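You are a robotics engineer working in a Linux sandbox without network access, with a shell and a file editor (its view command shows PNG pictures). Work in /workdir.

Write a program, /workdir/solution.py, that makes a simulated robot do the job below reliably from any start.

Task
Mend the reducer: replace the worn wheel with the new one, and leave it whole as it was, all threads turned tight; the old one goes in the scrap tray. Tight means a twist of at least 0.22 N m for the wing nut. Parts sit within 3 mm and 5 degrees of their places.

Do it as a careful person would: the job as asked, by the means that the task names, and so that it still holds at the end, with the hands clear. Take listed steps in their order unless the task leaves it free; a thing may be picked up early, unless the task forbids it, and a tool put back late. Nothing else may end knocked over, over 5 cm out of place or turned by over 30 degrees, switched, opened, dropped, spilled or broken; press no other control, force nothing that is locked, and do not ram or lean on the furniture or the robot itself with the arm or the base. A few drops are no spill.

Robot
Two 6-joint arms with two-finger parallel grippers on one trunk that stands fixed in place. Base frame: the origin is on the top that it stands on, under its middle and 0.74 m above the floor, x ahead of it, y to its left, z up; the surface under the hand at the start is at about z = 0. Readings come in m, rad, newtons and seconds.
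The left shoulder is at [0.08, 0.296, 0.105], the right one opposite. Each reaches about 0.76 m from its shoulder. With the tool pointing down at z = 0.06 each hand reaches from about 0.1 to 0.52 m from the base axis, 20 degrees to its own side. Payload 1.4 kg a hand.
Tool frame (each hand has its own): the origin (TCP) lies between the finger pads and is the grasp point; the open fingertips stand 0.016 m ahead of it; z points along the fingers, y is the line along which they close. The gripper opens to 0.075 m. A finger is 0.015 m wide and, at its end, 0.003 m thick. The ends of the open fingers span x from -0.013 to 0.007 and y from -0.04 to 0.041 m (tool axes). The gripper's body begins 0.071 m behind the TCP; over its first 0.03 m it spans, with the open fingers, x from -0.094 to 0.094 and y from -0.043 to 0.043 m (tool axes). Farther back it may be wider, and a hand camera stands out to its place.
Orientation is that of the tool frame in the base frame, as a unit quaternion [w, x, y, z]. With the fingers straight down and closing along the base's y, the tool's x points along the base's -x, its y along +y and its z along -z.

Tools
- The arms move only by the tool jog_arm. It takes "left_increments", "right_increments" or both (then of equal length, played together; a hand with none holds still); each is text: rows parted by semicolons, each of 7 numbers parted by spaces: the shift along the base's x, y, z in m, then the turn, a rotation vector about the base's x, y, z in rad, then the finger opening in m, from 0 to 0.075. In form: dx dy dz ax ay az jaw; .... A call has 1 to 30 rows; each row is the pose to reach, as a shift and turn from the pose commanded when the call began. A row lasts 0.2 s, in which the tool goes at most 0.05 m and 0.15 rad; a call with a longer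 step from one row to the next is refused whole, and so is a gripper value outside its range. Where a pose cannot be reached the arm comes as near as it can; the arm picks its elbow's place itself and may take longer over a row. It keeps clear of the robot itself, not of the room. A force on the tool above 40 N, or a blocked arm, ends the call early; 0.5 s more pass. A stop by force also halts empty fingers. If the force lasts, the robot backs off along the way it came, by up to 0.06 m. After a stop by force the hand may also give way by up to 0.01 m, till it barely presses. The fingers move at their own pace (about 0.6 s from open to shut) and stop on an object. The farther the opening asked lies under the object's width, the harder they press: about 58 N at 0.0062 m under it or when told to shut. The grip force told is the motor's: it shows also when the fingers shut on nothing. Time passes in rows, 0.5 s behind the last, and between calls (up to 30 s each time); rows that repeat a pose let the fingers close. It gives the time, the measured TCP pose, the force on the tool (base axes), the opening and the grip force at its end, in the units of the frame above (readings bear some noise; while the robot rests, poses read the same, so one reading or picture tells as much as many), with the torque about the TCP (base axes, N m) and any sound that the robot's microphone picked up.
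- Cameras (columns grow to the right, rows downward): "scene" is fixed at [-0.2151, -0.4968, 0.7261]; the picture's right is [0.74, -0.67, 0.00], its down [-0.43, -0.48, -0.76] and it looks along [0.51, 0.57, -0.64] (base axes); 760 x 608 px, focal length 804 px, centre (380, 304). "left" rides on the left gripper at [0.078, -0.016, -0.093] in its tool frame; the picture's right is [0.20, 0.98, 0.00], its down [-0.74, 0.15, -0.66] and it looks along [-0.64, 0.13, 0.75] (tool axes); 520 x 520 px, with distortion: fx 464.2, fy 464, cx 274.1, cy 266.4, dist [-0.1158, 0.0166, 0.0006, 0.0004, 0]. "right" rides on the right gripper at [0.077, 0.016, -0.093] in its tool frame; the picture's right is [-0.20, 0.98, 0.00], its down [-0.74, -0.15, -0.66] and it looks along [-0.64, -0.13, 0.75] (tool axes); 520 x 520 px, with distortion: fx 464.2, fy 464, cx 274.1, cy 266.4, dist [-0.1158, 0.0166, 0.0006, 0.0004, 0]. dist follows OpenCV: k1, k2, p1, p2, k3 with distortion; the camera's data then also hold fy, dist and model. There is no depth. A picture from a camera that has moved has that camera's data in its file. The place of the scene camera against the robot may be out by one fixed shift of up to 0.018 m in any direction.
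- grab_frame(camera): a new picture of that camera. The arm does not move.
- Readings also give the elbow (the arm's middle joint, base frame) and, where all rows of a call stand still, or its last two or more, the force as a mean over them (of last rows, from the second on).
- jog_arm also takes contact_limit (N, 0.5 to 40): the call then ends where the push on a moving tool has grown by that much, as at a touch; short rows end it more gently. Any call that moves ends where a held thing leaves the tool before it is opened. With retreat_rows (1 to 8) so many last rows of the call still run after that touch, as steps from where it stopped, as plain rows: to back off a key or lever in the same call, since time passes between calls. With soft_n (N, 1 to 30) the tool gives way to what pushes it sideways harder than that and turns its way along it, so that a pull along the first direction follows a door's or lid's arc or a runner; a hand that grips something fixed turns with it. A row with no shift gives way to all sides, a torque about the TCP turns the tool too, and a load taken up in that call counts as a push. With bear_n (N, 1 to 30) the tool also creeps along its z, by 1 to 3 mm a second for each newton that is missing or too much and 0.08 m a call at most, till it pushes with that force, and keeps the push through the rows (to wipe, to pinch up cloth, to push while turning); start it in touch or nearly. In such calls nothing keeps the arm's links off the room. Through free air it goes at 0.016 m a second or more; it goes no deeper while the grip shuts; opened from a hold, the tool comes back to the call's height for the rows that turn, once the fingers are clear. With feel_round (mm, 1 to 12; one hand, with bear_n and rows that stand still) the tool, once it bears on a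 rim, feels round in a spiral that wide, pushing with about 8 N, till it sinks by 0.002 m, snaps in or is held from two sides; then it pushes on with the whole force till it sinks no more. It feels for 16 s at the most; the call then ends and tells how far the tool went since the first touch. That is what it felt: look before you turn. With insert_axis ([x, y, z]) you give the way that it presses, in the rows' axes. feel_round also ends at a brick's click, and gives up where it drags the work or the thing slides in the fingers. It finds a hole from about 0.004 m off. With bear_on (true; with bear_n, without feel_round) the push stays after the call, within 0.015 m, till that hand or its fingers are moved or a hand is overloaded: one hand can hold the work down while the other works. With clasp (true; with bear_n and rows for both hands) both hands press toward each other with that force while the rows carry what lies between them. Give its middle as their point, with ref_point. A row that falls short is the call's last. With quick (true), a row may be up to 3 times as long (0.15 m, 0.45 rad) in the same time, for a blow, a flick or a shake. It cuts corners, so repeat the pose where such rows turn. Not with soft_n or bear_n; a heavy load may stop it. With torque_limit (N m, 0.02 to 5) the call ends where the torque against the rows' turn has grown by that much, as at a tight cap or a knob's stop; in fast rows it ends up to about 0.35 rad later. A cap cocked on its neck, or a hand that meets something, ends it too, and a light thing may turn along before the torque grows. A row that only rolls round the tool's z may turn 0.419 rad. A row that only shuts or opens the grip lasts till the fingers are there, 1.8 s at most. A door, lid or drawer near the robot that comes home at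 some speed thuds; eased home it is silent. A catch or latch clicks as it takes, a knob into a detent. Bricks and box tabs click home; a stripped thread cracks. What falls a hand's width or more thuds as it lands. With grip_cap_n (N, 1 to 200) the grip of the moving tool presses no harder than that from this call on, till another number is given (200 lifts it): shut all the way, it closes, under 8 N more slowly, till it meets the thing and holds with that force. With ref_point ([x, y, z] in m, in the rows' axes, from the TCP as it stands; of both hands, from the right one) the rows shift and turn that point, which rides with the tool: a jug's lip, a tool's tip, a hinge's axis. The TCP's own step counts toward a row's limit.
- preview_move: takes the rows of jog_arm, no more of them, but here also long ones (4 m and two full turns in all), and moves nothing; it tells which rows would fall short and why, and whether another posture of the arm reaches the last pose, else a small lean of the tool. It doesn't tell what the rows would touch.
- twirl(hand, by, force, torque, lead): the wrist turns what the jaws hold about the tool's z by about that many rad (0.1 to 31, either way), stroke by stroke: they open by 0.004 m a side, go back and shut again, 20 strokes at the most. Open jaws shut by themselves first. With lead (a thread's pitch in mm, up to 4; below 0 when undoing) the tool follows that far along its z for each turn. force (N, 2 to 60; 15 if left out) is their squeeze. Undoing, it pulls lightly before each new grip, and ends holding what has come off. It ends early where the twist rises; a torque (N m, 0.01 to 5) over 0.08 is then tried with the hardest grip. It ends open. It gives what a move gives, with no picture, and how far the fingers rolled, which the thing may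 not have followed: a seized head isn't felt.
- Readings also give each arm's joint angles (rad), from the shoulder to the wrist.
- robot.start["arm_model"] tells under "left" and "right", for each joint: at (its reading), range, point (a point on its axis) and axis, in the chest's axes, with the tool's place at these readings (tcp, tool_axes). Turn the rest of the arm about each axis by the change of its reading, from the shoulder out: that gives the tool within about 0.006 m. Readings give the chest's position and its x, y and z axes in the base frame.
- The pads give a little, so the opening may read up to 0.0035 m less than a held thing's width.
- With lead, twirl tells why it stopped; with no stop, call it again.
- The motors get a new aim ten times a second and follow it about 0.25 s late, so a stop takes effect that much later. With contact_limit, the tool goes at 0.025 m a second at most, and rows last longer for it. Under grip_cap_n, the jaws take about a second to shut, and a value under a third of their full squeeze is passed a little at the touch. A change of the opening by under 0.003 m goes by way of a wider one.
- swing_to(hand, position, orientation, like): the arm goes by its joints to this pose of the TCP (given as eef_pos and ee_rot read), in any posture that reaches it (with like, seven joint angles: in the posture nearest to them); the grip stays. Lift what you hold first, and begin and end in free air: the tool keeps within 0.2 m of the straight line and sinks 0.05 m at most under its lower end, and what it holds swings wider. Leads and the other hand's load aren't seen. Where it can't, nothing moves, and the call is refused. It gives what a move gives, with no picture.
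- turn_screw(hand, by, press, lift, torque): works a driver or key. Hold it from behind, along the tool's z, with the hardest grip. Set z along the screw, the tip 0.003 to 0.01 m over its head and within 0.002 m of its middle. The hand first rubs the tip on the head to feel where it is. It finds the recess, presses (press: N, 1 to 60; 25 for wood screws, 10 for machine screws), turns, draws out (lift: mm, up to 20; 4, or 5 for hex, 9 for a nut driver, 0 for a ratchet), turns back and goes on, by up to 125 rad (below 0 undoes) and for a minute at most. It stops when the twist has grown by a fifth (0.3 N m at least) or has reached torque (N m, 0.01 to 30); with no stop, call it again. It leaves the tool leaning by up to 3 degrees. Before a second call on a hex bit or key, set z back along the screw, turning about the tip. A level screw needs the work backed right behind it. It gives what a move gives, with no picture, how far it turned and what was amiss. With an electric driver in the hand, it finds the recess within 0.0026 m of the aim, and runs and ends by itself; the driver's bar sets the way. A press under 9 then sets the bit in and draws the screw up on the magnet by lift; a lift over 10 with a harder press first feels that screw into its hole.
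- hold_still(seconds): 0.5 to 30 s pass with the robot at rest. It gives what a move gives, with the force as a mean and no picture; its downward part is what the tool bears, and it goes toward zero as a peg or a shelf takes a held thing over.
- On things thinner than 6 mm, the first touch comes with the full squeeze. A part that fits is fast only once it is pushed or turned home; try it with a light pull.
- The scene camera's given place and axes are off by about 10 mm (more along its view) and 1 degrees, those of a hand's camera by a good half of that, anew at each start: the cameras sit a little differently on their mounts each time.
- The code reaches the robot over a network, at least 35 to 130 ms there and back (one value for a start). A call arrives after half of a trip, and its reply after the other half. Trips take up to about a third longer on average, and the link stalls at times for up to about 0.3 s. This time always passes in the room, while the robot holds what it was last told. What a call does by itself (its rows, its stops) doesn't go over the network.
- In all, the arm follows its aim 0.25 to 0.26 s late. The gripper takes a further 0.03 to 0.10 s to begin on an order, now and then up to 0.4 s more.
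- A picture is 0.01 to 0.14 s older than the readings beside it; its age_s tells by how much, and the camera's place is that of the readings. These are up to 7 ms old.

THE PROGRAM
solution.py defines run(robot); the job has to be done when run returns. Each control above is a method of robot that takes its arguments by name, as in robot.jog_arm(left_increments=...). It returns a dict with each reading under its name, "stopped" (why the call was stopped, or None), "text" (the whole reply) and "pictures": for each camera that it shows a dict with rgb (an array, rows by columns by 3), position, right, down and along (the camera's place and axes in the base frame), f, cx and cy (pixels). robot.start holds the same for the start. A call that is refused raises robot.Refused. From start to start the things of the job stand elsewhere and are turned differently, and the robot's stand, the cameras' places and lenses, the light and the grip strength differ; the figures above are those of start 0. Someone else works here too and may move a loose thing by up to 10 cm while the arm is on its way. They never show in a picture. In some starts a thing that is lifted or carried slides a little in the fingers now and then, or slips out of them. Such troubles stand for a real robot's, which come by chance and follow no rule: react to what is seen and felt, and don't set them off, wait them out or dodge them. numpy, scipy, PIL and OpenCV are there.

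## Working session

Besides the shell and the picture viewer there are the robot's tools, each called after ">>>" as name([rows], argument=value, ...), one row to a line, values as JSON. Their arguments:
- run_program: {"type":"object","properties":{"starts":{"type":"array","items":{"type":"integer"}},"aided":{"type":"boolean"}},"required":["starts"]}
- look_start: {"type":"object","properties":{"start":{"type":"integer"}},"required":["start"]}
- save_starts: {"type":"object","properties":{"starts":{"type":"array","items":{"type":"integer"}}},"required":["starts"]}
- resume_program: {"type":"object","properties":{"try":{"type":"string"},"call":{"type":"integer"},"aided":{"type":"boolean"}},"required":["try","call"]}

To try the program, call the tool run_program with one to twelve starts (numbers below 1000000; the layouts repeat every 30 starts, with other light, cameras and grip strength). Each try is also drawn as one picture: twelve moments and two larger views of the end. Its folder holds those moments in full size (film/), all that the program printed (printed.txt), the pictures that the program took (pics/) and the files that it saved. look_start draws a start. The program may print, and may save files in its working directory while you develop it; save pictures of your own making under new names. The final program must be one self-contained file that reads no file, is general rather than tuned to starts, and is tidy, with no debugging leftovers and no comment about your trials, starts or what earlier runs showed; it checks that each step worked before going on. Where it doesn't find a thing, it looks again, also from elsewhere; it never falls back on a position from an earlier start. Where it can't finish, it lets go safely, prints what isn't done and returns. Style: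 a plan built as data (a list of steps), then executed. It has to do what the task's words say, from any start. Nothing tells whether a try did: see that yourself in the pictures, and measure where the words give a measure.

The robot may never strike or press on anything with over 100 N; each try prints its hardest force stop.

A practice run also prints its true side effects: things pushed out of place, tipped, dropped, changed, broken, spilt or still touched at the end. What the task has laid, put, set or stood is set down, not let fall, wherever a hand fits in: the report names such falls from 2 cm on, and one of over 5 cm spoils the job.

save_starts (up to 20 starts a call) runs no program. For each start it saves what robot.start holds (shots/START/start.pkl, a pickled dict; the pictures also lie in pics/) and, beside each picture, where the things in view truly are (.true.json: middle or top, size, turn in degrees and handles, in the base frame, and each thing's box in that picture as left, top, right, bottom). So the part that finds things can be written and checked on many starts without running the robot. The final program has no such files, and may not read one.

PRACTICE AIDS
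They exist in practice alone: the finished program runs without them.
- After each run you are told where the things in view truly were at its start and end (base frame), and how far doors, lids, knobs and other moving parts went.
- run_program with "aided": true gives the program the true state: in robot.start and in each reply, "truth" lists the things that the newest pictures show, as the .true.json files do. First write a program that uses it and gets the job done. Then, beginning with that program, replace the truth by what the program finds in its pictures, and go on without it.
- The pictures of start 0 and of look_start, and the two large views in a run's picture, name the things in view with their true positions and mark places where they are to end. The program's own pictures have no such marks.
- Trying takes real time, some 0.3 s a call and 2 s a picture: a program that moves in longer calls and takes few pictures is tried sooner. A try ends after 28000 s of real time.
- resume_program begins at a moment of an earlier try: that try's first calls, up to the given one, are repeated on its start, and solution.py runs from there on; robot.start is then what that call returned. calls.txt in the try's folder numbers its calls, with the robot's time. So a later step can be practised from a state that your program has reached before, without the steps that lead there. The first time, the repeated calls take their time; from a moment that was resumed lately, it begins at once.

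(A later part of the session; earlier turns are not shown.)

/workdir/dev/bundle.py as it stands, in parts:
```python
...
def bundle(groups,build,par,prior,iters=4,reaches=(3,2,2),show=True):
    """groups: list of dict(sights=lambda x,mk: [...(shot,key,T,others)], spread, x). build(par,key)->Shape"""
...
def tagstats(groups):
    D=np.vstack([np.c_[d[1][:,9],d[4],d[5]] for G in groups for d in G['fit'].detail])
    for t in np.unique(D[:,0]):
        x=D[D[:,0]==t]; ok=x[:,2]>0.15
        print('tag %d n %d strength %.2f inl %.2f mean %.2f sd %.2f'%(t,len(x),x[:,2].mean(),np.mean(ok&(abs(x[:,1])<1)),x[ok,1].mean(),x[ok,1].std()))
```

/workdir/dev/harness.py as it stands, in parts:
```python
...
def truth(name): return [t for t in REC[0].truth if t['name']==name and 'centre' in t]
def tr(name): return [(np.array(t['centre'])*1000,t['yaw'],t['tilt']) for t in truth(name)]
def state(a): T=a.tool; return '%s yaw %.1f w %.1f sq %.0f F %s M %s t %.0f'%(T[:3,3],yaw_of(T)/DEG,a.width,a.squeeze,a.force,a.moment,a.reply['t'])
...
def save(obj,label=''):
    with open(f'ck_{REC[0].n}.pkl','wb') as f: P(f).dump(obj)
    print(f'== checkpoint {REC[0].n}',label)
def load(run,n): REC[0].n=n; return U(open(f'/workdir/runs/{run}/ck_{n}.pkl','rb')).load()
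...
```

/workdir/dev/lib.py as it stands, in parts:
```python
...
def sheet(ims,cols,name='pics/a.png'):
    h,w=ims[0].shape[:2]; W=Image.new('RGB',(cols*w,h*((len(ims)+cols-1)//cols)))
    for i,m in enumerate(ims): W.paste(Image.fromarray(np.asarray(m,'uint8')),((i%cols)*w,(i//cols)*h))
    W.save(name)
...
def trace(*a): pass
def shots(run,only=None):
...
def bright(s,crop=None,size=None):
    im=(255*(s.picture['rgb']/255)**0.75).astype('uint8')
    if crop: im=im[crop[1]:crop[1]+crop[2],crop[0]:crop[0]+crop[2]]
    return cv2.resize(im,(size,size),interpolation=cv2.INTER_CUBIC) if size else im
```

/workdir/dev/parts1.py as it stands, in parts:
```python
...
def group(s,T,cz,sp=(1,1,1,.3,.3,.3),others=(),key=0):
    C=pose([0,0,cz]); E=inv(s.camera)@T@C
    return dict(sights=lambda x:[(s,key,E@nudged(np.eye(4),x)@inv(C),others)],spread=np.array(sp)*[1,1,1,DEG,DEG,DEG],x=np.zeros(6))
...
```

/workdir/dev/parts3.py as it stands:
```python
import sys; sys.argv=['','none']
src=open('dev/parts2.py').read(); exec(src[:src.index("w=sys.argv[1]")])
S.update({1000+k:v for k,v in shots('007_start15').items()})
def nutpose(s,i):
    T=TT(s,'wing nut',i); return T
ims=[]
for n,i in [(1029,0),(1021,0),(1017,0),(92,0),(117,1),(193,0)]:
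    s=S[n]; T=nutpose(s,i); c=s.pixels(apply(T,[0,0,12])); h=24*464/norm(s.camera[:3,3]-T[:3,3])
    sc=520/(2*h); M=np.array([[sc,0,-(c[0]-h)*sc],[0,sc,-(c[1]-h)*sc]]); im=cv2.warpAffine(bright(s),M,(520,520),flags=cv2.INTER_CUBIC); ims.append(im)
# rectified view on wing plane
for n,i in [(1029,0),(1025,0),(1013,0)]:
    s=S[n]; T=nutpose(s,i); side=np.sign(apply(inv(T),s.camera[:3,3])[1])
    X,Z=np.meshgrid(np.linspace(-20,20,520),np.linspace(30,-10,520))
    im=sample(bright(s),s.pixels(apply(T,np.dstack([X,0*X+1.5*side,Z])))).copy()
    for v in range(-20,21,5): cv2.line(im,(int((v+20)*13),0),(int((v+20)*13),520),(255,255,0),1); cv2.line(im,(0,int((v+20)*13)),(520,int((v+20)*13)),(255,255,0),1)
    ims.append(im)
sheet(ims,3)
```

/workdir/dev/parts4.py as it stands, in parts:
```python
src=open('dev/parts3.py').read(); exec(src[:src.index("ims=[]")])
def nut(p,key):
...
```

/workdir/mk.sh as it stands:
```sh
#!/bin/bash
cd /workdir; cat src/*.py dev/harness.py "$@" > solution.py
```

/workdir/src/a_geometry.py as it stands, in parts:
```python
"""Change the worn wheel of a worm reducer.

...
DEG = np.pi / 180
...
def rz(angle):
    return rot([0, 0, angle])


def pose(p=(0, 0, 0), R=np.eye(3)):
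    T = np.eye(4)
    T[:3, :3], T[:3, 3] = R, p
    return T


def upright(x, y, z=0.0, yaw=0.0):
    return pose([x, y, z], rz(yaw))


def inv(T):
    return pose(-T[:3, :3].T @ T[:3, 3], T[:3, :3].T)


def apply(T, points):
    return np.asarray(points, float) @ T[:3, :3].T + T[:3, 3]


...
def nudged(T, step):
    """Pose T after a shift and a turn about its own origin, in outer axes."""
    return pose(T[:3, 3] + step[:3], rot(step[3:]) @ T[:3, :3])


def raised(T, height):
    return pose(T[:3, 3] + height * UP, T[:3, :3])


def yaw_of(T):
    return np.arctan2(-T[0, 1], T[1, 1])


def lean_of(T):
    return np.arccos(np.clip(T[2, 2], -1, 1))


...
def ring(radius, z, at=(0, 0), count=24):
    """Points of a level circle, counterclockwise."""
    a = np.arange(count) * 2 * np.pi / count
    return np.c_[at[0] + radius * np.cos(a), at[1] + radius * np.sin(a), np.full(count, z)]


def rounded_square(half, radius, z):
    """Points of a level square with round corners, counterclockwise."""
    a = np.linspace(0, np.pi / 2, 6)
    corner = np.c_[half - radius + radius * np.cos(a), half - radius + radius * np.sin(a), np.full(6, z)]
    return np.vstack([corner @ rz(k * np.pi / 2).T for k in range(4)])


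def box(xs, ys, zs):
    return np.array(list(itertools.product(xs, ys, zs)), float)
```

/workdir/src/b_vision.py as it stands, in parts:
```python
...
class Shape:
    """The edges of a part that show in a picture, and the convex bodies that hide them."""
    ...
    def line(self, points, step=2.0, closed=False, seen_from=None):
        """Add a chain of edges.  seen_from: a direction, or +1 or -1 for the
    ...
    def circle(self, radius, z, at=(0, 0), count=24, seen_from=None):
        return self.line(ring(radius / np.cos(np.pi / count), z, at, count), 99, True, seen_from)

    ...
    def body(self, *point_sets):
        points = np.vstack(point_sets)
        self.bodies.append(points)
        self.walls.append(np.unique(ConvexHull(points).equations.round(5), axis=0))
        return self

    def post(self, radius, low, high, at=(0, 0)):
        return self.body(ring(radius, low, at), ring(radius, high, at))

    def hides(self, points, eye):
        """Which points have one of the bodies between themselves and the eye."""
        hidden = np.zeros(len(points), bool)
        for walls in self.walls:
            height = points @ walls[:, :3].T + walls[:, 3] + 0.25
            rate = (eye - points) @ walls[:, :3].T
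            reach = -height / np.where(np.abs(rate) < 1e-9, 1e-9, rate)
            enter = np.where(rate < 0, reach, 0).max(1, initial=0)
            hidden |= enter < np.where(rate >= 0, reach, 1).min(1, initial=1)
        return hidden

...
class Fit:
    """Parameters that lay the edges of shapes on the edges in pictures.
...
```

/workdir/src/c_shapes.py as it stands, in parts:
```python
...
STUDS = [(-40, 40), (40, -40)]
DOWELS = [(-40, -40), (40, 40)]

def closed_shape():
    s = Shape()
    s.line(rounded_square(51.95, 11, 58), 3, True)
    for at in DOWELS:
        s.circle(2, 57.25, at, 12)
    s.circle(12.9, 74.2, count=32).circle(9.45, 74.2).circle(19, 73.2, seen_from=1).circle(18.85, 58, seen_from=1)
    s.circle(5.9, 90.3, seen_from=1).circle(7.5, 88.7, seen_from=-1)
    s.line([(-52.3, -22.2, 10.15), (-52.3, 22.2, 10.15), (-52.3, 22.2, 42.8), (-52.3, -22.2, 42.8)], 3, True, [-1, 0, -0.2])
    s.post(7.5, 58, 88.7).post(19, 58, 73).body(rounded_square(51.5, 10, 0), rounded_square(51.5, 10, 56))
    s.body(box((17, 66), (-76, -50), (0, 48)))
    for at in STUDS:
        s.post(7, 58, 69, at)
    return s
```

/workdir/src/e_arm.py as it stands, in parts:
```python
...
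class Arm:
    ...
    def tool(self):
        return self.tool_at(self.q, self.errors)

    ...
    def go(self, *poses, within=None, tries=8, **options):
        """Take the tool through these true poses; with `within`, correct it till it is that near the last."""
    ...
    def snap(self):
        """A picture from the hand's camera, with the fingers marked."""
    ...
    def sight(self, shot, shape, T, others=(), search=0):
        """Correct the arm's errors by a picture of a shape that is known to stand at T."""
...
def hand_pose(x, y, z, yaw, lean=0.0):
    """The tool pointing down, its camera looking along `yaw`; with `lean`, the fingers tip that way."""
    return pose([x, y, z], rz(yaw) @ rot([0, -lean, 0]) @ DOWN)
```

View /workdir/pics/a.png

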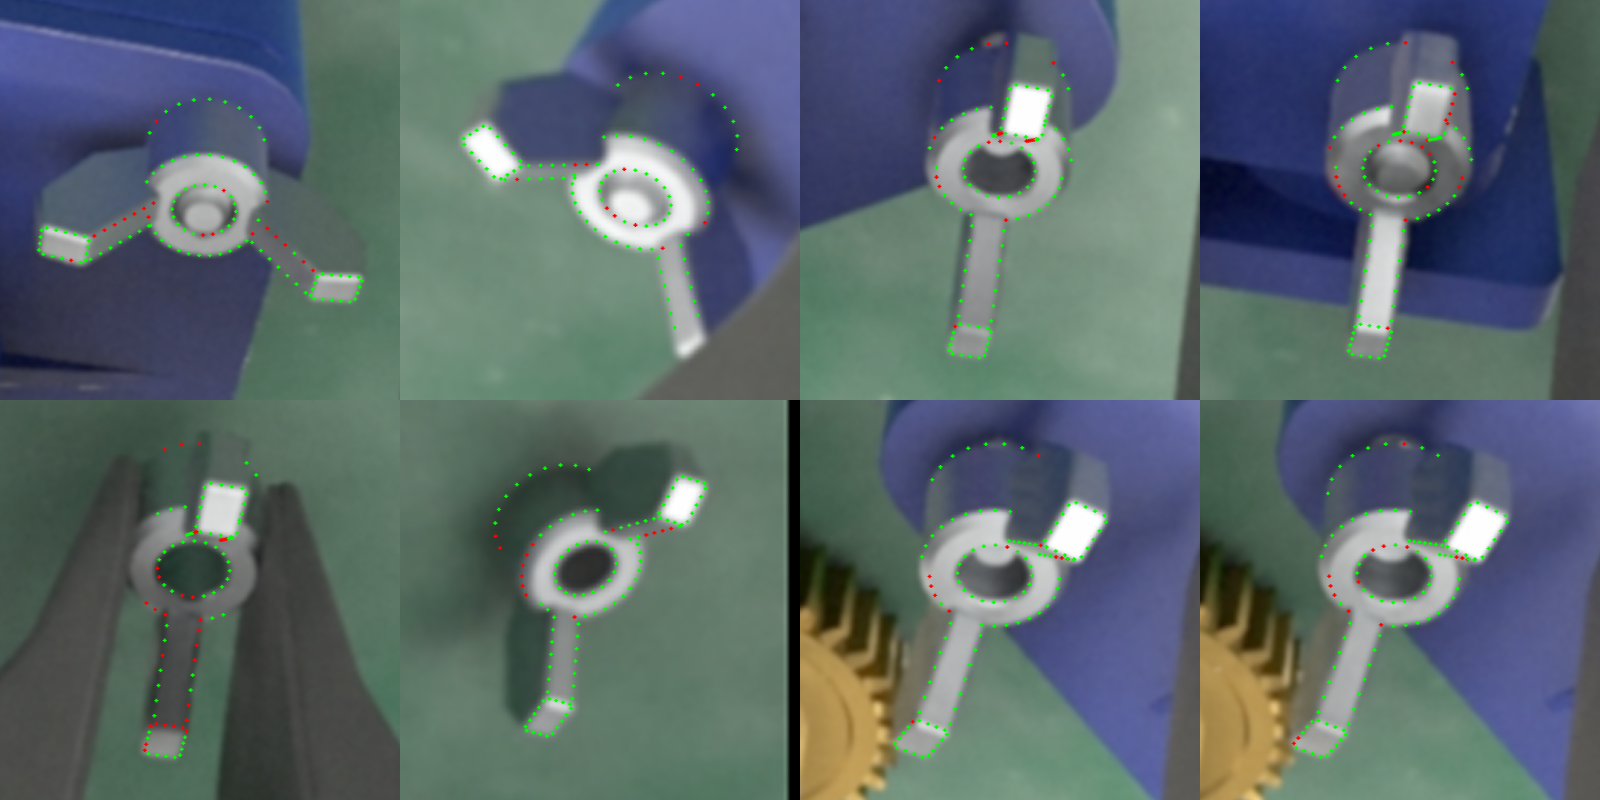

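```bash
cd /workdir && cat > dev/parts5.py <<'E'
src=open('dev/parts3.py').read(); exec(src[:src.index("ims=[]")])
G=[group(S[n],TT(S[n],'worn wheel'),24) for n in (253,257,259,262,264)]
par=dict(h1=14.99,zh1=30.93,h2=14.12,b1=7.98,zb1=31.87,b2=7.69,zb2=31.17,kw=2.28,kr=9.98,g=21.91,zg=17.15,ph=-0.4,t1=1.2,t2=.3,zt1=16.57,zt2=16.6)
bundle(G,wheel,par,{k:1 for k in ('t1','t2','ph','zt1','zt2')},3,(5,4,3))
bundle(G,wheel,par,{k:1 for k in ('t1','t2','ph','zt1','zt2')},4); tagstats(G)
for g in G: print(g['x']/[1,1,1,DEG,DEG,DEG],'%.2f'%g['fit'].score)
E
python3 dev/parts5.py
python3 - <<'E'
s=open('/workdir/src/c_shapes.py').read()
s=s[:s.index('def closed_shape')]+'''def housing_shape():
    """The open reducer; its origin is on the table under the shaft."""
    shape = Shape().line(rounded_square(51.13, 10.2, 52), 3, True).circle(33.88, 52, count=64)
    shape.circle(6, 90.2, seen_from=1).circle(7.5, 88.6, seen_from=-1)
    shape.line([(-52.3, -22.2, 10.15), (-52.3, 22.2, 10.15), (-52.3, 22.2, 42.8), (-52.3, -22.2, 42.8)],
               3, True, [-1, 0, -0.2])
    shape.post(7.5, 20, 88.7).body(rounded_square(51.5, 10, 0), rounded_square(51.5, 10, 51))
    return shape.body(box((17, 66), (-76, -50), (0, 48)))


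def cover_shape(holes=True):
    shape = Shape().line(rounded_square(51.95, 11, 10), 3, True).circle(12.87, 26, count=32).circle(9.45, 26)
    shape.circle(19, 25.15, seen_from=1).circle(18.87, 10, seen_from=1)
    for at in (STUDS + DOWELS) * holes:
        shape.circle(3.3, 9.65, at, 16)
    return shape.post(19, 10, 25).body(rounded_square(51.9, 10.2, 3), rounded_square(51.9, 10.2, 9))


def closed_shape():
    """The reducer with its cover on."""
    shape = housing_shape().add(cover_shape(holes=False), upright(0, 0, 48))
    for at in DOWELS:
        shape.circle(2, 57.25, at, 12)
    for at in STUDS:
        shape.post(7, 58, 69, at)
    return shape


def wheel_shape(root, crest):
    """A wheel with its keyway along x; root and crest are half the width of a tooth."""
    shape = Shape().circle(15, 30.93, count=48, seen_from=1).circle(14.15, 32, count=48, seen_from=-1)
    shape.line(ring(7.98, 31.87, count=36)[2:-1], 9, seen_from=1).line(ring(7.69, 31.17, count=36)[2:-1], 9, seen_from=-1)
    shape.line([(8.4, -2.28, 32), (10, -2.28, 32), (10, 2.28, 32), (8.4, 2.28, 32)], 0.45)
    for k in range(30):
        for side in (-1, 1):
            shape.line(np.array([(28, side * root, 16.6), (30.6, side * crest, 16.6)]) @ rz((12 * k - 0.4) * DEG).T, 1.3)
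    return shape.post(14.5, 16, 31).post(27, 0, 16)


def spacer_shape():
    shape = Shape().circle(11, 11.55, count=40, seen_from=1).circle(10.68, 12, count=40, seen_from=-1)
    shape.circle(7.88, 11.5, count=32, seen_from=1).circle(7.7, 11.22, count=32, seen_from=-1)
    return shape.circle(11, 0.5, seen_from=1).post(10.8, 0, 11)


def nut_shape():
    """A wing nut with its wings along x."""
    shape = Shape().circle(7, 11.1, count=32, seen_from=1).circle(6.12, 12.3, count=32, seen_from=-1)
    shape.circle(3.5, 11.86, count=20).circle(6.9, 0.2, seen_from=1)
    wing = [(6, 4), (12.5, 7), (17.8, 15), (16.3, 20.8), (12.2, 21.3), (5.3, 12)]
    for end in (-1, 1):
        top = np.array([(11.95, -1.78, 21.56), (16.86, -1.78, 21.09), (16.86, 1.78, 21.09), (11.95, 1.78, 21.56)])
        shape.line(top * [end, 1, 1], 1, True)
        for side in (-1.6, 1.6):
            shape.line([(5.25 * end, side, 13.5), (11.95 * end, side, 21.56)], 1.5)
        shape.body([(x * end, y, z) for x, z in wing for y in (-1.4, 1.4)])
    return shape.post(6.8, 0, 10.3)


'''
open('/workdir/src/c_shapes.py','w').write(s)
s=open('/workdir/src/b_vision.py').read()
s=s.replace('''    def hides(self''','''    def add(self, other, T):
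        """Take in another shape that stands at T."""
        turned = (other.edges[:, 3:9].reshape(-1, 3) @ T[:3, :3].T).reshape(-1, 6)
        self.edges = np.vstack([self.edges, np.c_[apply(T, other.edges[:, :3]), turned, other.edges[:, 9] + 100]])
        for points in other.bodies:
            self.body(apply(T, points))
        return self

    def hides(self''')
open('/workdir/src/b_vision.py','w').write(s)
E
cat > dev/x.py <<'E'
HS=housing_shape(); CL=closed_shape()
def fitpart(shot,shape,T,cz,sp,name):
    C=pose([0,0,cz]); E=T@C
    f=Fit(lambda x:[(shot,shape,inv(shot.camera)@nudged(E,x)@inv(C),())],np.array(sp)*[1,1,1,DEG,DEG,DEG],(6,4,3,2,2))
    trace(name,f,f.x/[1,1,1,DEG,DEG,DEG]); return nudged(E,f.x)@inv(C)
def TT(name,i=0):
    t=truth(name)[i]; c=np.array(t['centre'])*1000
    return upright(c[0],c[1],c[2]-500*t['size'][2],t['yaw']*DEG)
def pick(a,shape,T,cz,gz,w,op,jaw):
    x,y=T[:2,3]; t=a.tool
    a.go(hand_pose(t[0,3],t[1,3],120,yaw_of(t)),float(op),hand_pose(x,y,120,w),hand_pose(x,y,gz+30,w))
    T=fitpart(a.snap(),shape,T,cz,(2,2,.5,.2,.2,3),'table')
    a.go(hand_pose(*T[:2,3],T[2,3]+gz,w),within=.6)
    a.go(float(jaw)); held=inv(a.tool)@T; print(state(a)); return held
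def inhand(a,shape,held,cz):
    s=a.snap(); return s,inv(a.tool)@fitpart(s,shape,a.tool@held,cz,(1,1,1,1,1,2),'hand')
def pst(a,held): T=a.tool@held; return 'part %s yaw %.1f lean %.1f F %s M %s'%(T[:3,3],yaw_of(T)/DEG,lean_of(T)/DEG,a.force,a.moment)
E
cat > dev/e2.py <<'E'
def main(robot):
    a,H=load('015_start15',289); W=wheel_shape(1.89,.95); a.snap()
    held=pick(a,W,TT('new wheel'),24,37,-128*DEG,50,0)
    def at(z,dyaw=0,dx=0): return H@upright(dx,0,z,np.pi+dyaw*DEG)@inv(held)
    a.go(raised(a.tool,100),at(102))
    s,held=inhand(a,W,held,24); a.sight(s,HS,H,[(W,inv(a.mount)@held)]); print(pst(a,held),tr('new wheel'))
    a.go(at(93),within=.6); s,held=inhand(a,W,held,24); a.sight(s,HS,H,[(W,inv(a.mount)@held)]); print(pst(a,held),tr('new wheel'))
    save((a,H,held))
    for z in (84,60,44,30,14):
        a.go(at(z),pace=4,free=False); a.snap(); print(z,pst(a,held),tr('new wheel'),tr('keyed shaft'))
        if z==44: save((a,H,held))
    a.go(37.,raised(a.tool,65),pace=8); a.snap(); print(tr('new wheel'),tr('keyed shaft'))
    save((a,H,held))
    W=spacer_shape()
    held=pick(a,W,TT('steel spacer'),10,17.5,-1.3,40,17)
    def at(z,dyaw=0,dx=0): return H@upright(dx,0,z,-np.pi/2+dyaw*DEG)@inv(held)
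    a.go(raised(a.tool,100),at(102))
    s,held=inhand(a,W,held,10); a.sight(s,HS,H,[(W,inv(a.mount)@held)]); print(pst(a,held),tr('steel spacer'))
    a.go(at(93),within=.6)
    save((a,H,held))
    for z in (84,46):
        a.go(at(z),pace=4,free=False); a.snap(); print(z,pst(a,held),tr('steel spacer'))
    a.go(37.,raised(a.tool,55),pace=8); a.snap()
    W=cover_shape()
    held=pick(a,W,TT('side cover'),15,28,-45*DEG,60,0)
    a.go(raised(a.tool,100),at(102))
    s,held=inhand(a,W,held,15); a.sight(s,HS,H,[(W,inv(a.mount)@held)]); print(pst(a,held),tr('side cover'))
    a.go(at(93),within=.6)
    save((a,H,held))
    for z in (84,70,60,44):
        a.go(at(z),pace=4,free=False); a.snap(); print(z,pst(a,held),tr('side cover'))
    a.go(55.,raised(a.tool,45),pace=8); a.sight(a.snap(),CL,H)
    save((a,H,held))
E
./mk.sh dev/x.py dev/e2.py
```

```text
t1=1.16(0.06) t2=0.33(0.07) ph=-0.30(0.14) zt1=16.64(0.12) zt2=17.27(0.15) score 0.814 last step 0.070
t1=1.16(0.06) t2=0.39(0.07) ph=-0.28(0.14) zt1=16.65(0.12) zt2=17.24(0.16) score 0.821 last step 0.006
tag 0 n 85 strength 0.78 inl 0.93 mean -0.01 sd 0.46
tag 1 n 103 strength 0.68 inl 0.95 mean 0.15 sd 0.45
tag 2 n 59 strength 0.85 inl 1.00 mean -0.07 sd 0.25
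tag 3 n 75 strength 0.78 inl 0.91 mean 0.23 sd 0.44
tag 4 n 20 strength 0.83 inl 1.00 mean -0.19 sd 0.18
tag 5 n 40 strength 0.85 inl 1.00 mean 0.05 sd 0.16
tag 6 n 20 strength 0.79 inl 1.00 mean -0.08 sd 0.29
tag 7 n 631 strength 0.60 inl 0.82 mean 0.03 sd 0.68
[-0.23 -1.17  0.91 -0.14 -0.14  0.12] 0.81
[ 0.08  0.3   2.55 -0.23  0.2  -0.09] 0.83
[-0.42  1.51  2.35 -0.2   0.16  0.04] 0.82
[-0.35  1.48  1.15  0.04 -0.2   0.08] 0.84
[ 0.2   1.03  0.78 -0.04 -0.12  0.02] 0.81
```

>>> resume_program(try="015_start15", call=289, aided=true)

```text
start 15: the program ran to its end; ended at 487 s after 72 calls; force stops 0; side effects: none; picture: runs/016_start15/film.png
truly, at the start (base frame, m): keyed shaft middle [0.22, 0.15, 0.047], turned -180.0 degrees; new wheel middle [0.344, 0.152, 0.016], turned 9.0 degrees; side cover middle [0.22, 0.15, 0.061], turned -90.0 degrees; wing nut middle [0.18, 0.19, 0.069], turned -90.0 degrees; wing nut middle [0.26, 0.11, 0.069], turned -90.0 degrees; scrap tray top [0.174, -0.099, 0.004], turned 100.0 degrees; leaflet middle [0.539, 0.143, 0.133], turned -88.0 degrees; reducer housing middle [0.227, 0.14, 0.036], turned -90.0 degrees; scrap tray middle [0.174, -0.099, 0.018], turned 100.0 degrees
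truly, at the end (base frame, m): keyed shaft middle [0.22, 0.15, 0.047], turned 180.0 degrees; side cover middle [0.22, 0.15, 0.061], turned -90.0 degrees; wing nut middle [0.191, 0.255, 0.011], turned -3.0 degrees; wing nut middle [0.191, 0.31, 0.011], turned 180.0 degrees; worn wheel middle [0.172, -0.097, 0.02], turned -134.0 degrees; scrap tray top [0.174, -0.099, 0.004], turned 100.0 degrees; reducer housing middle [0.227, 0.141, 0.036], turned -90.0 degrees; scrap tray middle [0.174, -0.099, 0.018], turned 100.0 degrees; leaflet middle [0.539, 0.143, 0.133], turned -88.0 degrees
 -180.0 lean 0.3 F [ 0.2  0.  -2.9] M [-0.05  0.    0.  ] [(array([220., 151.,  74.]), 180.0, 0)] [(array([220., 151.,  47.]), 180.0, 0)]
44 part [220.22 150.7   41.04] yaw -179.8 lean 0.2 F [ 0.8  0.  -3.8] M [0.04 0.   0.02] [(array([220., 151.,  57.]), 180.0, 0)] [(array([220., 150.,  47.]), 180.0, 0)]
== checkpoint 314 
30 part [219.7  150.48  26.48] yaw -179.9 lean 0.3 F [ 0.1 -0.5 -3.6] M [0.   0.02 0.03] [(array([220., 150.,  43.]), 180.0, 1)] [(array([220., 150.,  47.]), 180.0, 0)]
14 part [220.08 150.57  17.63] yaw -180.0 lean 0.4 F [ 1.4 -0.5  5.3] M [ 0.13 -0.08  0.04] [(array([220., 150.,  34.]), 180.0, 1)] [(array([220., 150.,  47.]), 180.0, 0)]
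[(array([220., 150.,  34.]), 180.0, 0)] [(array([220., 150.,  47.]), 180.0, 0)]
== checkpoint 320 
[322] table score 0.87 n 83 [ 0.6  -0.89  0.12 -0.01 -0.02 -0.  ]
[117.5  111.08  17.33] yaw -74.7 w 20.9 sq 30 F [-0.3  1.7 -0.4] M [0.04 0.03 0.03] t 451
[328] hand score 0.82 n 60 [-0.1  -0.1   0.32 -0.06 -0.04 -0.  ]
[328] sight score 0.95 n 159 [-0.08  0.51 -0.61  0.07  0.02  0.13]
part [218.92 148.24 102.97] yaw -90.8 lean 0.2 F [-0.8 -0.4 -1.2] M [-0.02 -0.02  0.  ] [(array([219., 148., 109.]), -91.0, 0)]
== checkpoint 332 
84 part [219.9  150.05  84.3 ] yaw -90.0 lean 0.2 F [ 2.7 -2.3  0.8] M [0.01 0.01 0.  ] [(array([219., 150.,  90.]), -90.0, 0)]
46 part [220.22 150.14  49.89] yaw -90.2 lean 0.1 F [-0.3 -0.8  6.8] M [ 0.05 -0.05  0.01] [(array([220., 150.,  56.]), -91.0, 0)]
[340] table score 0.91 n 228 [ 0.18  0.95 -0.06  0.18 -0.11 -0.01]
[301.42 290.27  27.6 ] yaw -44.9 w 37.2 sq 55 F [ 3.4 -0.7  1.5] M [0.1  0.07 0.02] t 472
[347] hand score 0.88 n 236 [-0.35 -0.03  0.32 -0.06  0.02  0.1 ]
[347] sight score 0.97 n 44 [ 0.37  0.53  0.19  0.03 -0.02  0.28]
part [220.11 147.01 100.19] yaw -89.7 lean 0.5 F [ 1.9 -2.1 -0.6] M [-0.04  0.   -0.08] [(array([220., 147., 113.]), -90.0, 1)]
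== checkpoint 351 
84 part [220.2  149.37  83.97] yaw -90.2 lean 0.3 F [ 2.  -1.8 -0.1] M [0.01 0.01 0.  ] [(array([219., 150.,  97.]), -90.0, 0)]
70 part [219.82 149.86  69.89] yaw -89.8 lean 0.2 F [ 0.7 -1.2  0.9] M [0.01 0.08 0.  ] [(array([219., 150.,  83.]), -90.0, 0)]
60 part [220.17 150.47  59.26] yaw -89.8 lean 0.2 F [-0.4 -0.4 -0.3] M [-0.02  0.02  0.06] [(array([219., 150.,  73.]), -90.0, 0)]
44 part [219.83 149.36  47.59] yaw -90.3 lean 0.2 F [ 4.3 -0.8  6.1] M [-0.25  0.28  0.03] [(array([220., 150.,  61.]), -90.0, 0)]
[361] sight score 0.89 n 211 [ 0.34  0.19 -0.25  0.06  0.03 -0.09]
== checkpoint 361
```

```bash
cd /workdir && head -24 runs/016_start15/printed.txt | sed 's/array//g' | cut -c1-200
```

```text
[292] table score 0.82 n 218 [ 0.47 -0.48 -0.24  0.02 -0.05  0.05]
[344.53 151.91  35.72] yaw -128.1 w 29.3 sq 56 F [ 0.8 -0.3  0.7] M [ 0.01 -0.13  0.  ] t 416
[298] hand score 0.81 n 178 [-0.85 -1.    0.79  0.07 -0.06  0.14]
[298] sight score 0.88 n 110 [-0.81 -0.31  0.64  0.01  0.1  -0.27]
part [219.33 152.01  96.89] yaw 180.0 lean 1.0 F [ 0.2 -0.2 -4.9] M [-0.13 -0.04 -0.03] [(([219., 152., 113.]), 180.0, 1)]
[308] hand score 0.82 n 179 [-0.11 -0.17  0.31 -0.1  -0.07 -0.01]
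[308] sight score 0.90 n 111 [ 0.08 -0.29  0.25  0.01  0.   -0.03]
part [218.93 152.08  91.37] yaw -179.9 lean 0.4 F [-1.7  1.4 -6.1] M [-0.04 -0.03  0.02] [(([219., 152., 108.]), 180.0, 1)]
== checkpoint 308 
84 part [220.46 151.    82.16] yaw -179.9 lean 0.2 F [ 0.5 -0.3 -2.5] M [ 0.01  0.02 -0.01] [(([220., 151.,  99.]), 180.0, 0)] [(([220., 151.,  47.]), 180.0, 1)]
60 part [220.44 150.85  58.09] yaw -180.0 lean 0.3 F [ 0.2  0.  -2.9] M [-0.05  0.    0.  ] [(([220., 151.,  74.]), 180.0, 0)] [(([220., 151.,  47.]), 180.0, 0)]
44 part [220.22 150.7   41.04] yaw -179.8 lean 0.2 F [ 0.8  0.  -3.8] M [0.04 0.   0.02] [(([220., 151.,  57.]), 180.0, 0)] [(([220., 150.,  47.]), 180.0, 0)]
== checkpoint 314 
30 part [219.7  150.48  26.48] yaw -179.9 lean 0.3 F [ 0.1 -0.5 -3.6] M [0.   0.02 0.03] [(([220., 150.,  43.]), 180.0, 1)] [(([220., 150.,  47.]), 180.0, 0)]
14 part [220.08 150.57  17.63] yaw -180.0 lean 0.4 F [ 1.4 -0.5  5.3] M [ 0.13 -0.08  0.04] [(([220., 150.,  34.]), 180.0, 1)] [(([220., 150.,  47.]), 180.0, 0)]
[(([220., 150.,  34.]), 180.0, 0)] [(([220., 150.,  47.]), 180.0, 0)]
== checkpoint 320 
[322] table score 0.87 n 83 [ 0.6  -0.89  0.12 -0.01 -0.02 -0.  ]
[117.5  111.08  17.33] yaw -74.7 w 20.9 sq 30 F [-0.3  1.7 -0.4] M [0.04 0.03 0.03] t 451
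[328] hand score 0.82 n 60 [-0.1  -0.1   0.32 -0.06 -0.04 -0.  ]
[328] sight score 0.95 n 159 [-0.08  0.51 -0.61  0.07  0.02  0.13]
part [218.92 148.24 102.97] yaw -90.8 lean 0.2 F [-0.8 -0.4 -1.2] M [-0.02 -0.02  0.  ] [(([219., 148., 109.]), -91.0, 0)]
== checkpoint 332 
84 part [219.9  150.05  84.3 ] yaw -90.0 lean 0.2 F [ 2.7 -2.3  0.8] M [0.01 0.01 0.  ] [(([219., 150.,  90.]), -90.0, 0)]
```

```bash
cd /workdir && cat > dev/e2.py <<'E'
def main(robot):
    a,H,held=load('016_start15',361); W=nut_shape(); a.go(hand_pose(191,255,120,0)); a.snap()
    held=pick(a,W,TT('wing nut'),12,17,-3*DEG,44,7)
    x,y=apply(H,[*STUDS[0],0])[:2]
    def at(z,w): return upright(x,y,z,w)@inv(held)
    def arc(w0,w1,z0,z1):
        n=int(np.ceil(abs(w1-w0)/0.4)); return [hand_pose(x,y,z0+(z1-z0)*s,w0+(w1-w0)*s) for s in np.arange(1,n+1)/n]
    a.go(raised(a.tool,85),at(82,1.04))
    s,held=inhand(a,W,held,12); a.sight(s,CL,H,[(W,inv(a.mount)@held)])
    a.go(at(74,1.04),within=.5); print(pst(a,held))
    save((a,H,held))
    a.go(at(62,1.04),pace=3,free=False); a.snap(); print(pst(a,held),tr('wing nut')[0])
    z=81
    a.go(*arc(1.04,-2.1,z-2,z-2),44.,quick=True,free=False); a.snap(); print(tr('wing nut')[0])
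    for k in range(9):
        z-=.5
        a.go(*arc(-2.1,1.04,z,z),9.,*arc(1.04,-2.1,z,z-.5),44.,quick=True,free=False)
        a.snap(); print(k,tr('wing nut')[0])
    save((a,H,z))
E
./mk.sh dev/x.py dev/e2.py
```

```text
(no output)
```

>>> resume_program(try="016_start15", call=361, aided=true)

```text
start 15: the program ran to its end; ended at 508 s after 22 calls; force stops 2, the hardest at 40 N; side effects: none; picture: runs/017_start15/film.png
truly, at the start (base frame, m): keyed shaft middle [0.22, 0.15, 0.047], turned -180.0 degrees; new wheel middle [0.344, 0.152, 0.016], turned 9.0 degrees; side cover middle [0.22, 0.15, 0.061], turned -90.0 degrees; wing nut middle [0.18, 0.19, 0.069], turned -90.0 degrees; wing nut middle [0.26, 0.11, 0.069], turned -90.0 degrees; scrap tray top [0.174, -0.099, 0.004], turned 100.0 degrees; leaflet middle [0.539, 0.143, 0.133], turned -88.0 degrees; reducer housing middle [0.227, 0.14, 0.036], turned -90.0 degrees; scrap tray middle [0.174, -0.099, 0.018], turned 100.0 degrees
truly, at the end (base frame, m): keyed shaft middle [0.22, 0.151, 0.047], turned -180.0 degrees; side cover middle [0.22, 0.151, 0.061], turned -122.0 degrees; wing nut middle [0.191, 0.257, 0.011], turned 0.0 degrees; wing nut middle [0.191, 0.31, 0.011], turned 180.0 degrees; worn wheel middle [0.172, -0.097, 0.02], turned -134.0 degrees; scrap tray top [0.174, -0.099, 0.004], turned 100.0 degrees; reducer housing middle [0.227, 0.141, 0.036], turned -90.0 degrees; scrap tray middle [0.174, -0.099, 0.018], turned 100.0 degrees; leaflet middle [0.539, 0.143, 0.133], turned -88.0 degrees
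 robot's body; short by 0.016 m and 0.035 rad) / stops so far: 1, the hardest at 40 N
  [371] jog_arm: left hand out of reach, approached as far as the arm can: row 1 (row 1: the arm would meet the robot's body; short by 0.017 m and 0.035 rad) / stops so far: 1, the hardest at 40 N
  [372] jog_arm: left hand out of reach, approached as far as the arm can: row 1 (row 1: the arm would meet the robot's body; short by 0.016 m and 0.035 rad) / stops so far: 1, the hardest at 40 N
  [373] jog_arm: left hand out of reach, approached as far as the arm can: row 1 (row 1: the arm would meet the robot's body; short by 0.016 m and 0.035 rad) / stops so far: 1, the hardest at 40 N
  [374] jog_arm: left hand out of reach, approached as far as the arm can: row 1 (row 1: the arm would meet the robot's body; short by 0.015 m and 0.035 rad) / stops so far: 1, the hardest at 40 N
  [375] jog_arm: stops so far: 1, the hardest at 40 N
[193.8  258.31  28.08] yaw -2.6 w 6.0 sq 0 F [-0.1 -0.6  2.5] M [-0.03  0.05  0.  ] t 499
  [376] jog_arm: stops so far: 1, the hardest at 40 N
[377] hand score 0.27 n 66 [ 0.32 -0.11 -0.02  0.13  0.11 -0.09]
[377] sight score 0.60 n 155 [-0.34  0.42 -0.13 -0.06 -0.02  0.08]
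  [378] jog_arm: stops so far: 1, the hardest at 40 N
  [379] jog_arm: stops so far: 1, the hardest at 40 N
  [380] jog_arm: stops so far: 1, the hardest at 40 N
part [180.07 190.11  73.83] yaw 59.7 lean 0.1 F [-0.4 -0.4 -2.6] M [ 0.02 -0.06  0.02]
== checkpoint 380 
  [381] jog_arm: stops so far: 1, the hardest at 40 N
part [180.65 189.52  62.18] yaw 59.2 lean 0.3 F [ 0.9 -2.   2.7] M [0.09 0.01 0.01] (array([191., 257.,  11.]), 0.0, 0)
  [383] jog_arm: stops so far: 2, the hardest at 40 N / stopped in row 2 (left hand): the force on the tool passed its limit at 40 N (the readings are from after the stop); the commanded pose is now the measured one
Traceback (most recent call last):
  File "solution.py", line 717, in run
    try: main(REC[0])
         ~~~~^^^^^^^^
  File "solution.py", line 750, in main
    a.go(*arc(1.04,-2.1,z-2,z-2),44.,quick=True,free=False); a.snap(); print(tr('wing nut')[0])
    ~~~~^^^^^^^^^^^^^^^^^^^^^^^^^^^^^^^^^^^^^^^^^^^^^^^^^^^
  File "solution.py", line 581, in go
    raise Trouble(f"the {self.side} arm was stopped: {self.reply['stopped']}")
<run_path>.Trouble: the left arm was stopped: stopped in row 2 (left hand): the force on the tool passed its limit at 40 N (the readings are from after the stop); the commanded pose is now the measured one
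```

```bash
cd /workdir && head -9 runs/017_start15/printed.txt | cut -c1-330; python3 - <<'E'
exec(open('dev/lib.py').read())
S=shots('017_start15'); K=list(S); print(K)
for k in K: print(k,S[k].q,[(t['name'],t['centre'],t['yaw'],t['tilt']) for t in S[k].truth if t['name'] in('side cover','reducer housing')])
sheet([bright(S[k]) for k in K],2)
E
ls runs/017_start15/film
```

```text
  [362] jog_arm: stops so far: 1, the hardest at 40 N
  [364] jog_arm: left hand out of reach, approached as far as the arm can: row 7 (row 7: the arm would meet the robot's body; short by 0.012 m and 0.0 rad) / stops so far: 1, the hardest at 40 N
[365] table score 0.86 n 120 [ 0.27  1.14 -0.01 -0.01 -0.02  0.38]
  [366] jog_arm: left hand out of reach, approached as far as the arm can: row 1 (row 1: the arm would meet the robot's body; short by 0.016 m and 0.035 rad) / stops so far: 1, the hardest at 40 N
  [367] jog_arm: left hand out of reach, approached as far as the arm can: row 1 (row 1: the arm would meet the robot's body; short by 0.016 m and 0.035 rad) / stops so far: 1, the hardest at 40 N
  [368] jog_arm: left hand out of reach, approached as far as the arm can: row 1 (row 1: the arm would meet the robot's body; short by 0.017 m and 0.035 rad) / stops so far: 1, the hardest at 40 N
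  [369] jog_arm: left hand out of reach, approached as far as the arm can: row 1 (row 1: the arm would meet the robot's body; short by 0.017 m and 0.035 rad) / stops so far: 1, the hardest at 40 N
  [370] jog_arm: left hand out of reach, approached as far as the arm can: row 1 (row 1: the arm would meet the robot's body; short by 0.016 m and 0.035 rad) / stops so far: 1, the hardest at 40 N
  [371] jog_arm: left hand out of reach, approached as far as the arm can: row 1 (row 1: the arm would meet the robot's body; short by 0.017 m and 0.035 rad) / stops so far: 1, the hardest at 40 N
[363, 365, 377, 382]
363 [ 0.25 -0.42  2.3   1.2   1.47  0.25] [('side cover', [0.22, 0.151, 0.061], -122.0, 0), ('reducer housing', [0.227, 0.141, 0.036], -90.0, 0)]
365 [ 0.26 -0.33  2.48  0.95  1.55  0.19] [('side cover', [0.22, 0.151, 0.061], -122.0, 0), ('reducer housing', [0.227, 0.141, 0.036], -90.0, 0)]
377 [ 0.47 -0.5   2.25  1.35  1.53  1.48] [('side cover', [0.22, 0.151, 0.061], -122.0, 0), ('reducer housing', [0.227, 0.141, 0.036], -90.0, 0)]
382 [ 0.46 -0.48  2.31  1.27  1.52  1.47] [('side cover', [0.22, 0.151, 0.061], -122.0, 0), ('reducer housing', [0.227, 0.141, 0.036], -90.0, 0)]
00_409s.png
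01_409s.png
02_432s.png
03_432s.png
04_455s.png
05_455s.png
06_480s.png
07_480s.png
08_507s.png
09_507s.png
10_508s.png
11_508s.png
```

View /workdir/pics/a.png

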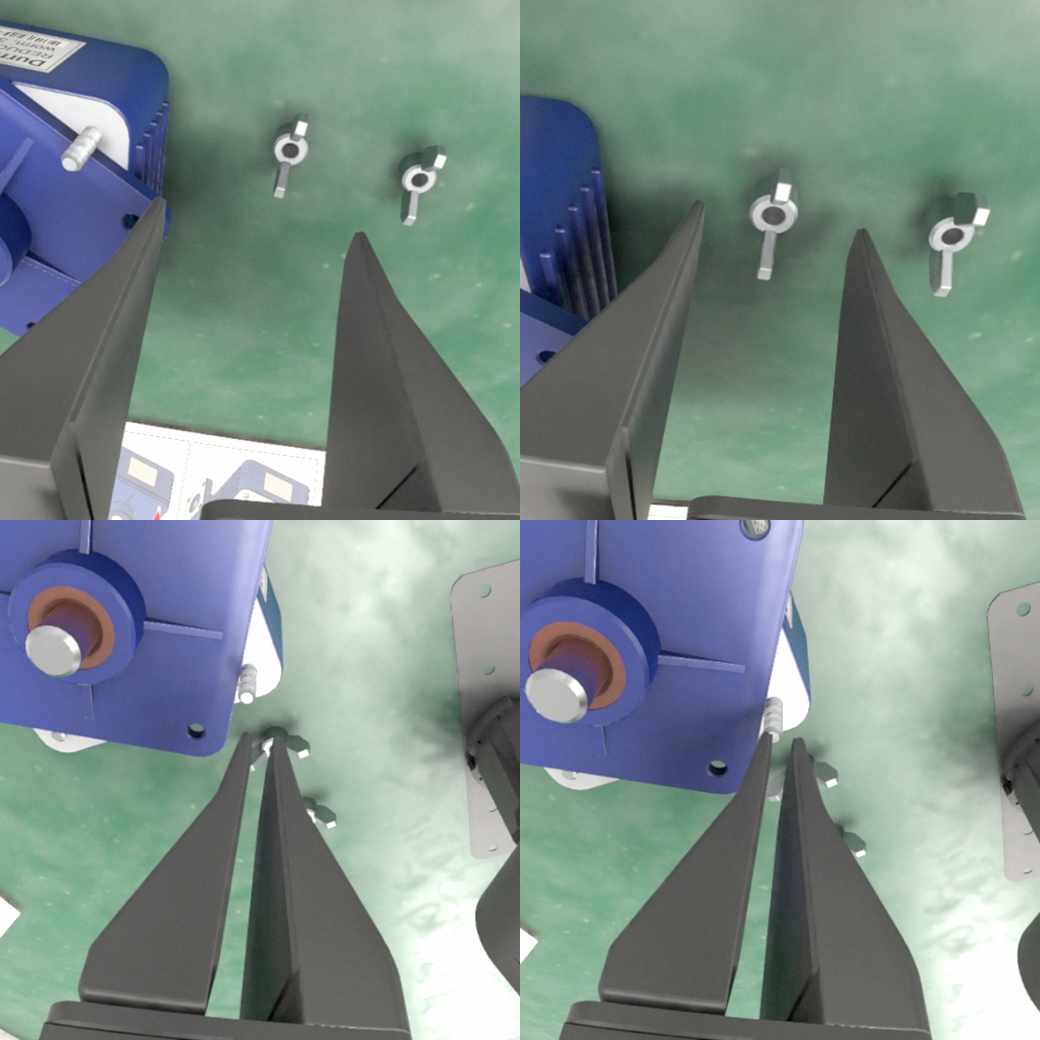

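View /workdir/runs/017_start15/film.png

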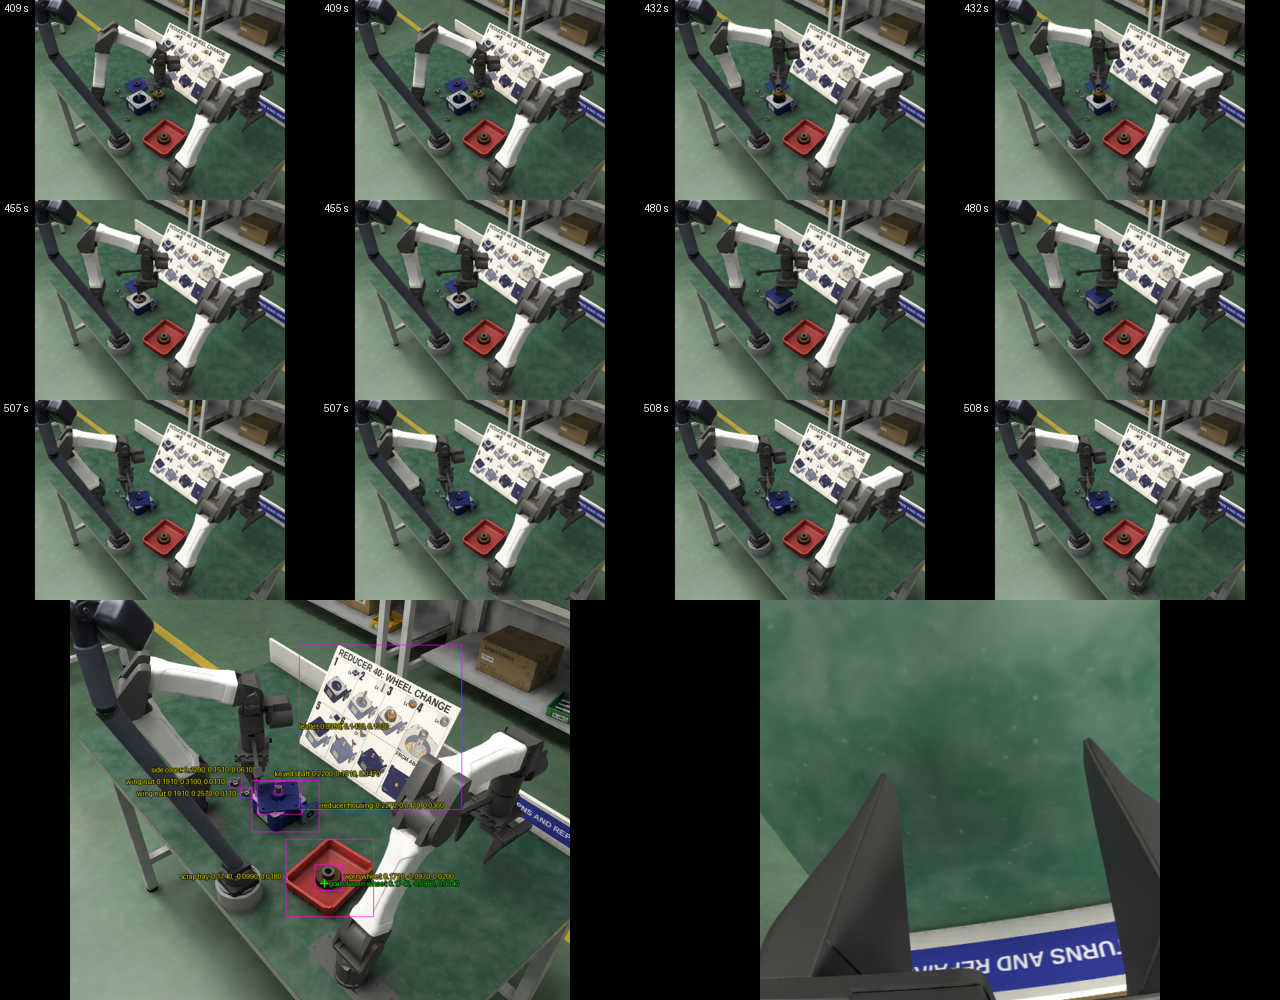

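```bash
cd /workdir && paste <(sed -n 285,365p runs/016_start15/calls.txt) <(sed -n 285,365p runs/017_start15/calls.txt) | awk 'NR%4==1 || NF>8' | cut -c1-220; ls runs/016_start15/film; python3 - <<'E'
exec(open('dev/lib.py').read())
ims=[np.array(Image.open(f'runs/017_start15/film/{n}.png').convert('RGB')) for n in ('02_432s','04_455s','06_480s','08_507s')]
print(ims[0].shape); h,w=ims[0].shape[:2]
sheet([cv2.resize(m[int(h*.3):int(h*.65),int(w*.26):int(w*.58)],None,fx=3,fy=3,interpolation=cv2.INTER_CUBIC) for m in ims],2)
E
```

```text
285 403.9 s grab_frame	285 403.9 s grab_frame
289 409.4 s grab_frame	289 409.4 s grab_frame
293 413.5 s jog_arm	293 413.5 s jog_arm
297 422.4 s jog_arm	297 422.4 s jog_arm
301 425.2 s jog_arm	301 425.2 s jog_arm
305 428.6 s jog_arm	305 428.6 s jog_arm
309 431.9 s jog_arm	309 431.9 s jog_arm
313 435.7 s jog_arm	313 435.7 s jog_arm
317 439.2 s jog_arm	317 439.2 s jog_arm
321 447.4 s jog_arm	321 447.4 s jog_arm
325 450.1 s jog_arm	325 450.1 s jog_arm
329 454.4 s jog_arm	329 454.4 s jog_arm
333 458.1 s jog_arm	333 458.1 s jog_arm
337 464.1 s jog_arm	337 464.1 s jog_arm
341 468.4 s jog_arm	341 468.4 s jog_arm
345 471.9 s jog_arm	345 471.9 s jog_arm
349 476.4 s jog_arm	349 476.4 s jog_arm
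353 479.6 s grab_frame	353 479.8 s grab_frame
357 482.8 s grab_frame	357 482.9 s grab_frame
361 487.4 s grab_frame	361 485.8 s grab_frame
	365 490.5 s grab_frame
00_324s.png
01_343s.png
02_343s.png
03_361s.png
04_383s.png
05_404s.png
06_404s.png
07_425s.png
08_448s.png
09_475s.png
10_475s.png
11_487s.png
(400, 640, 3)
```

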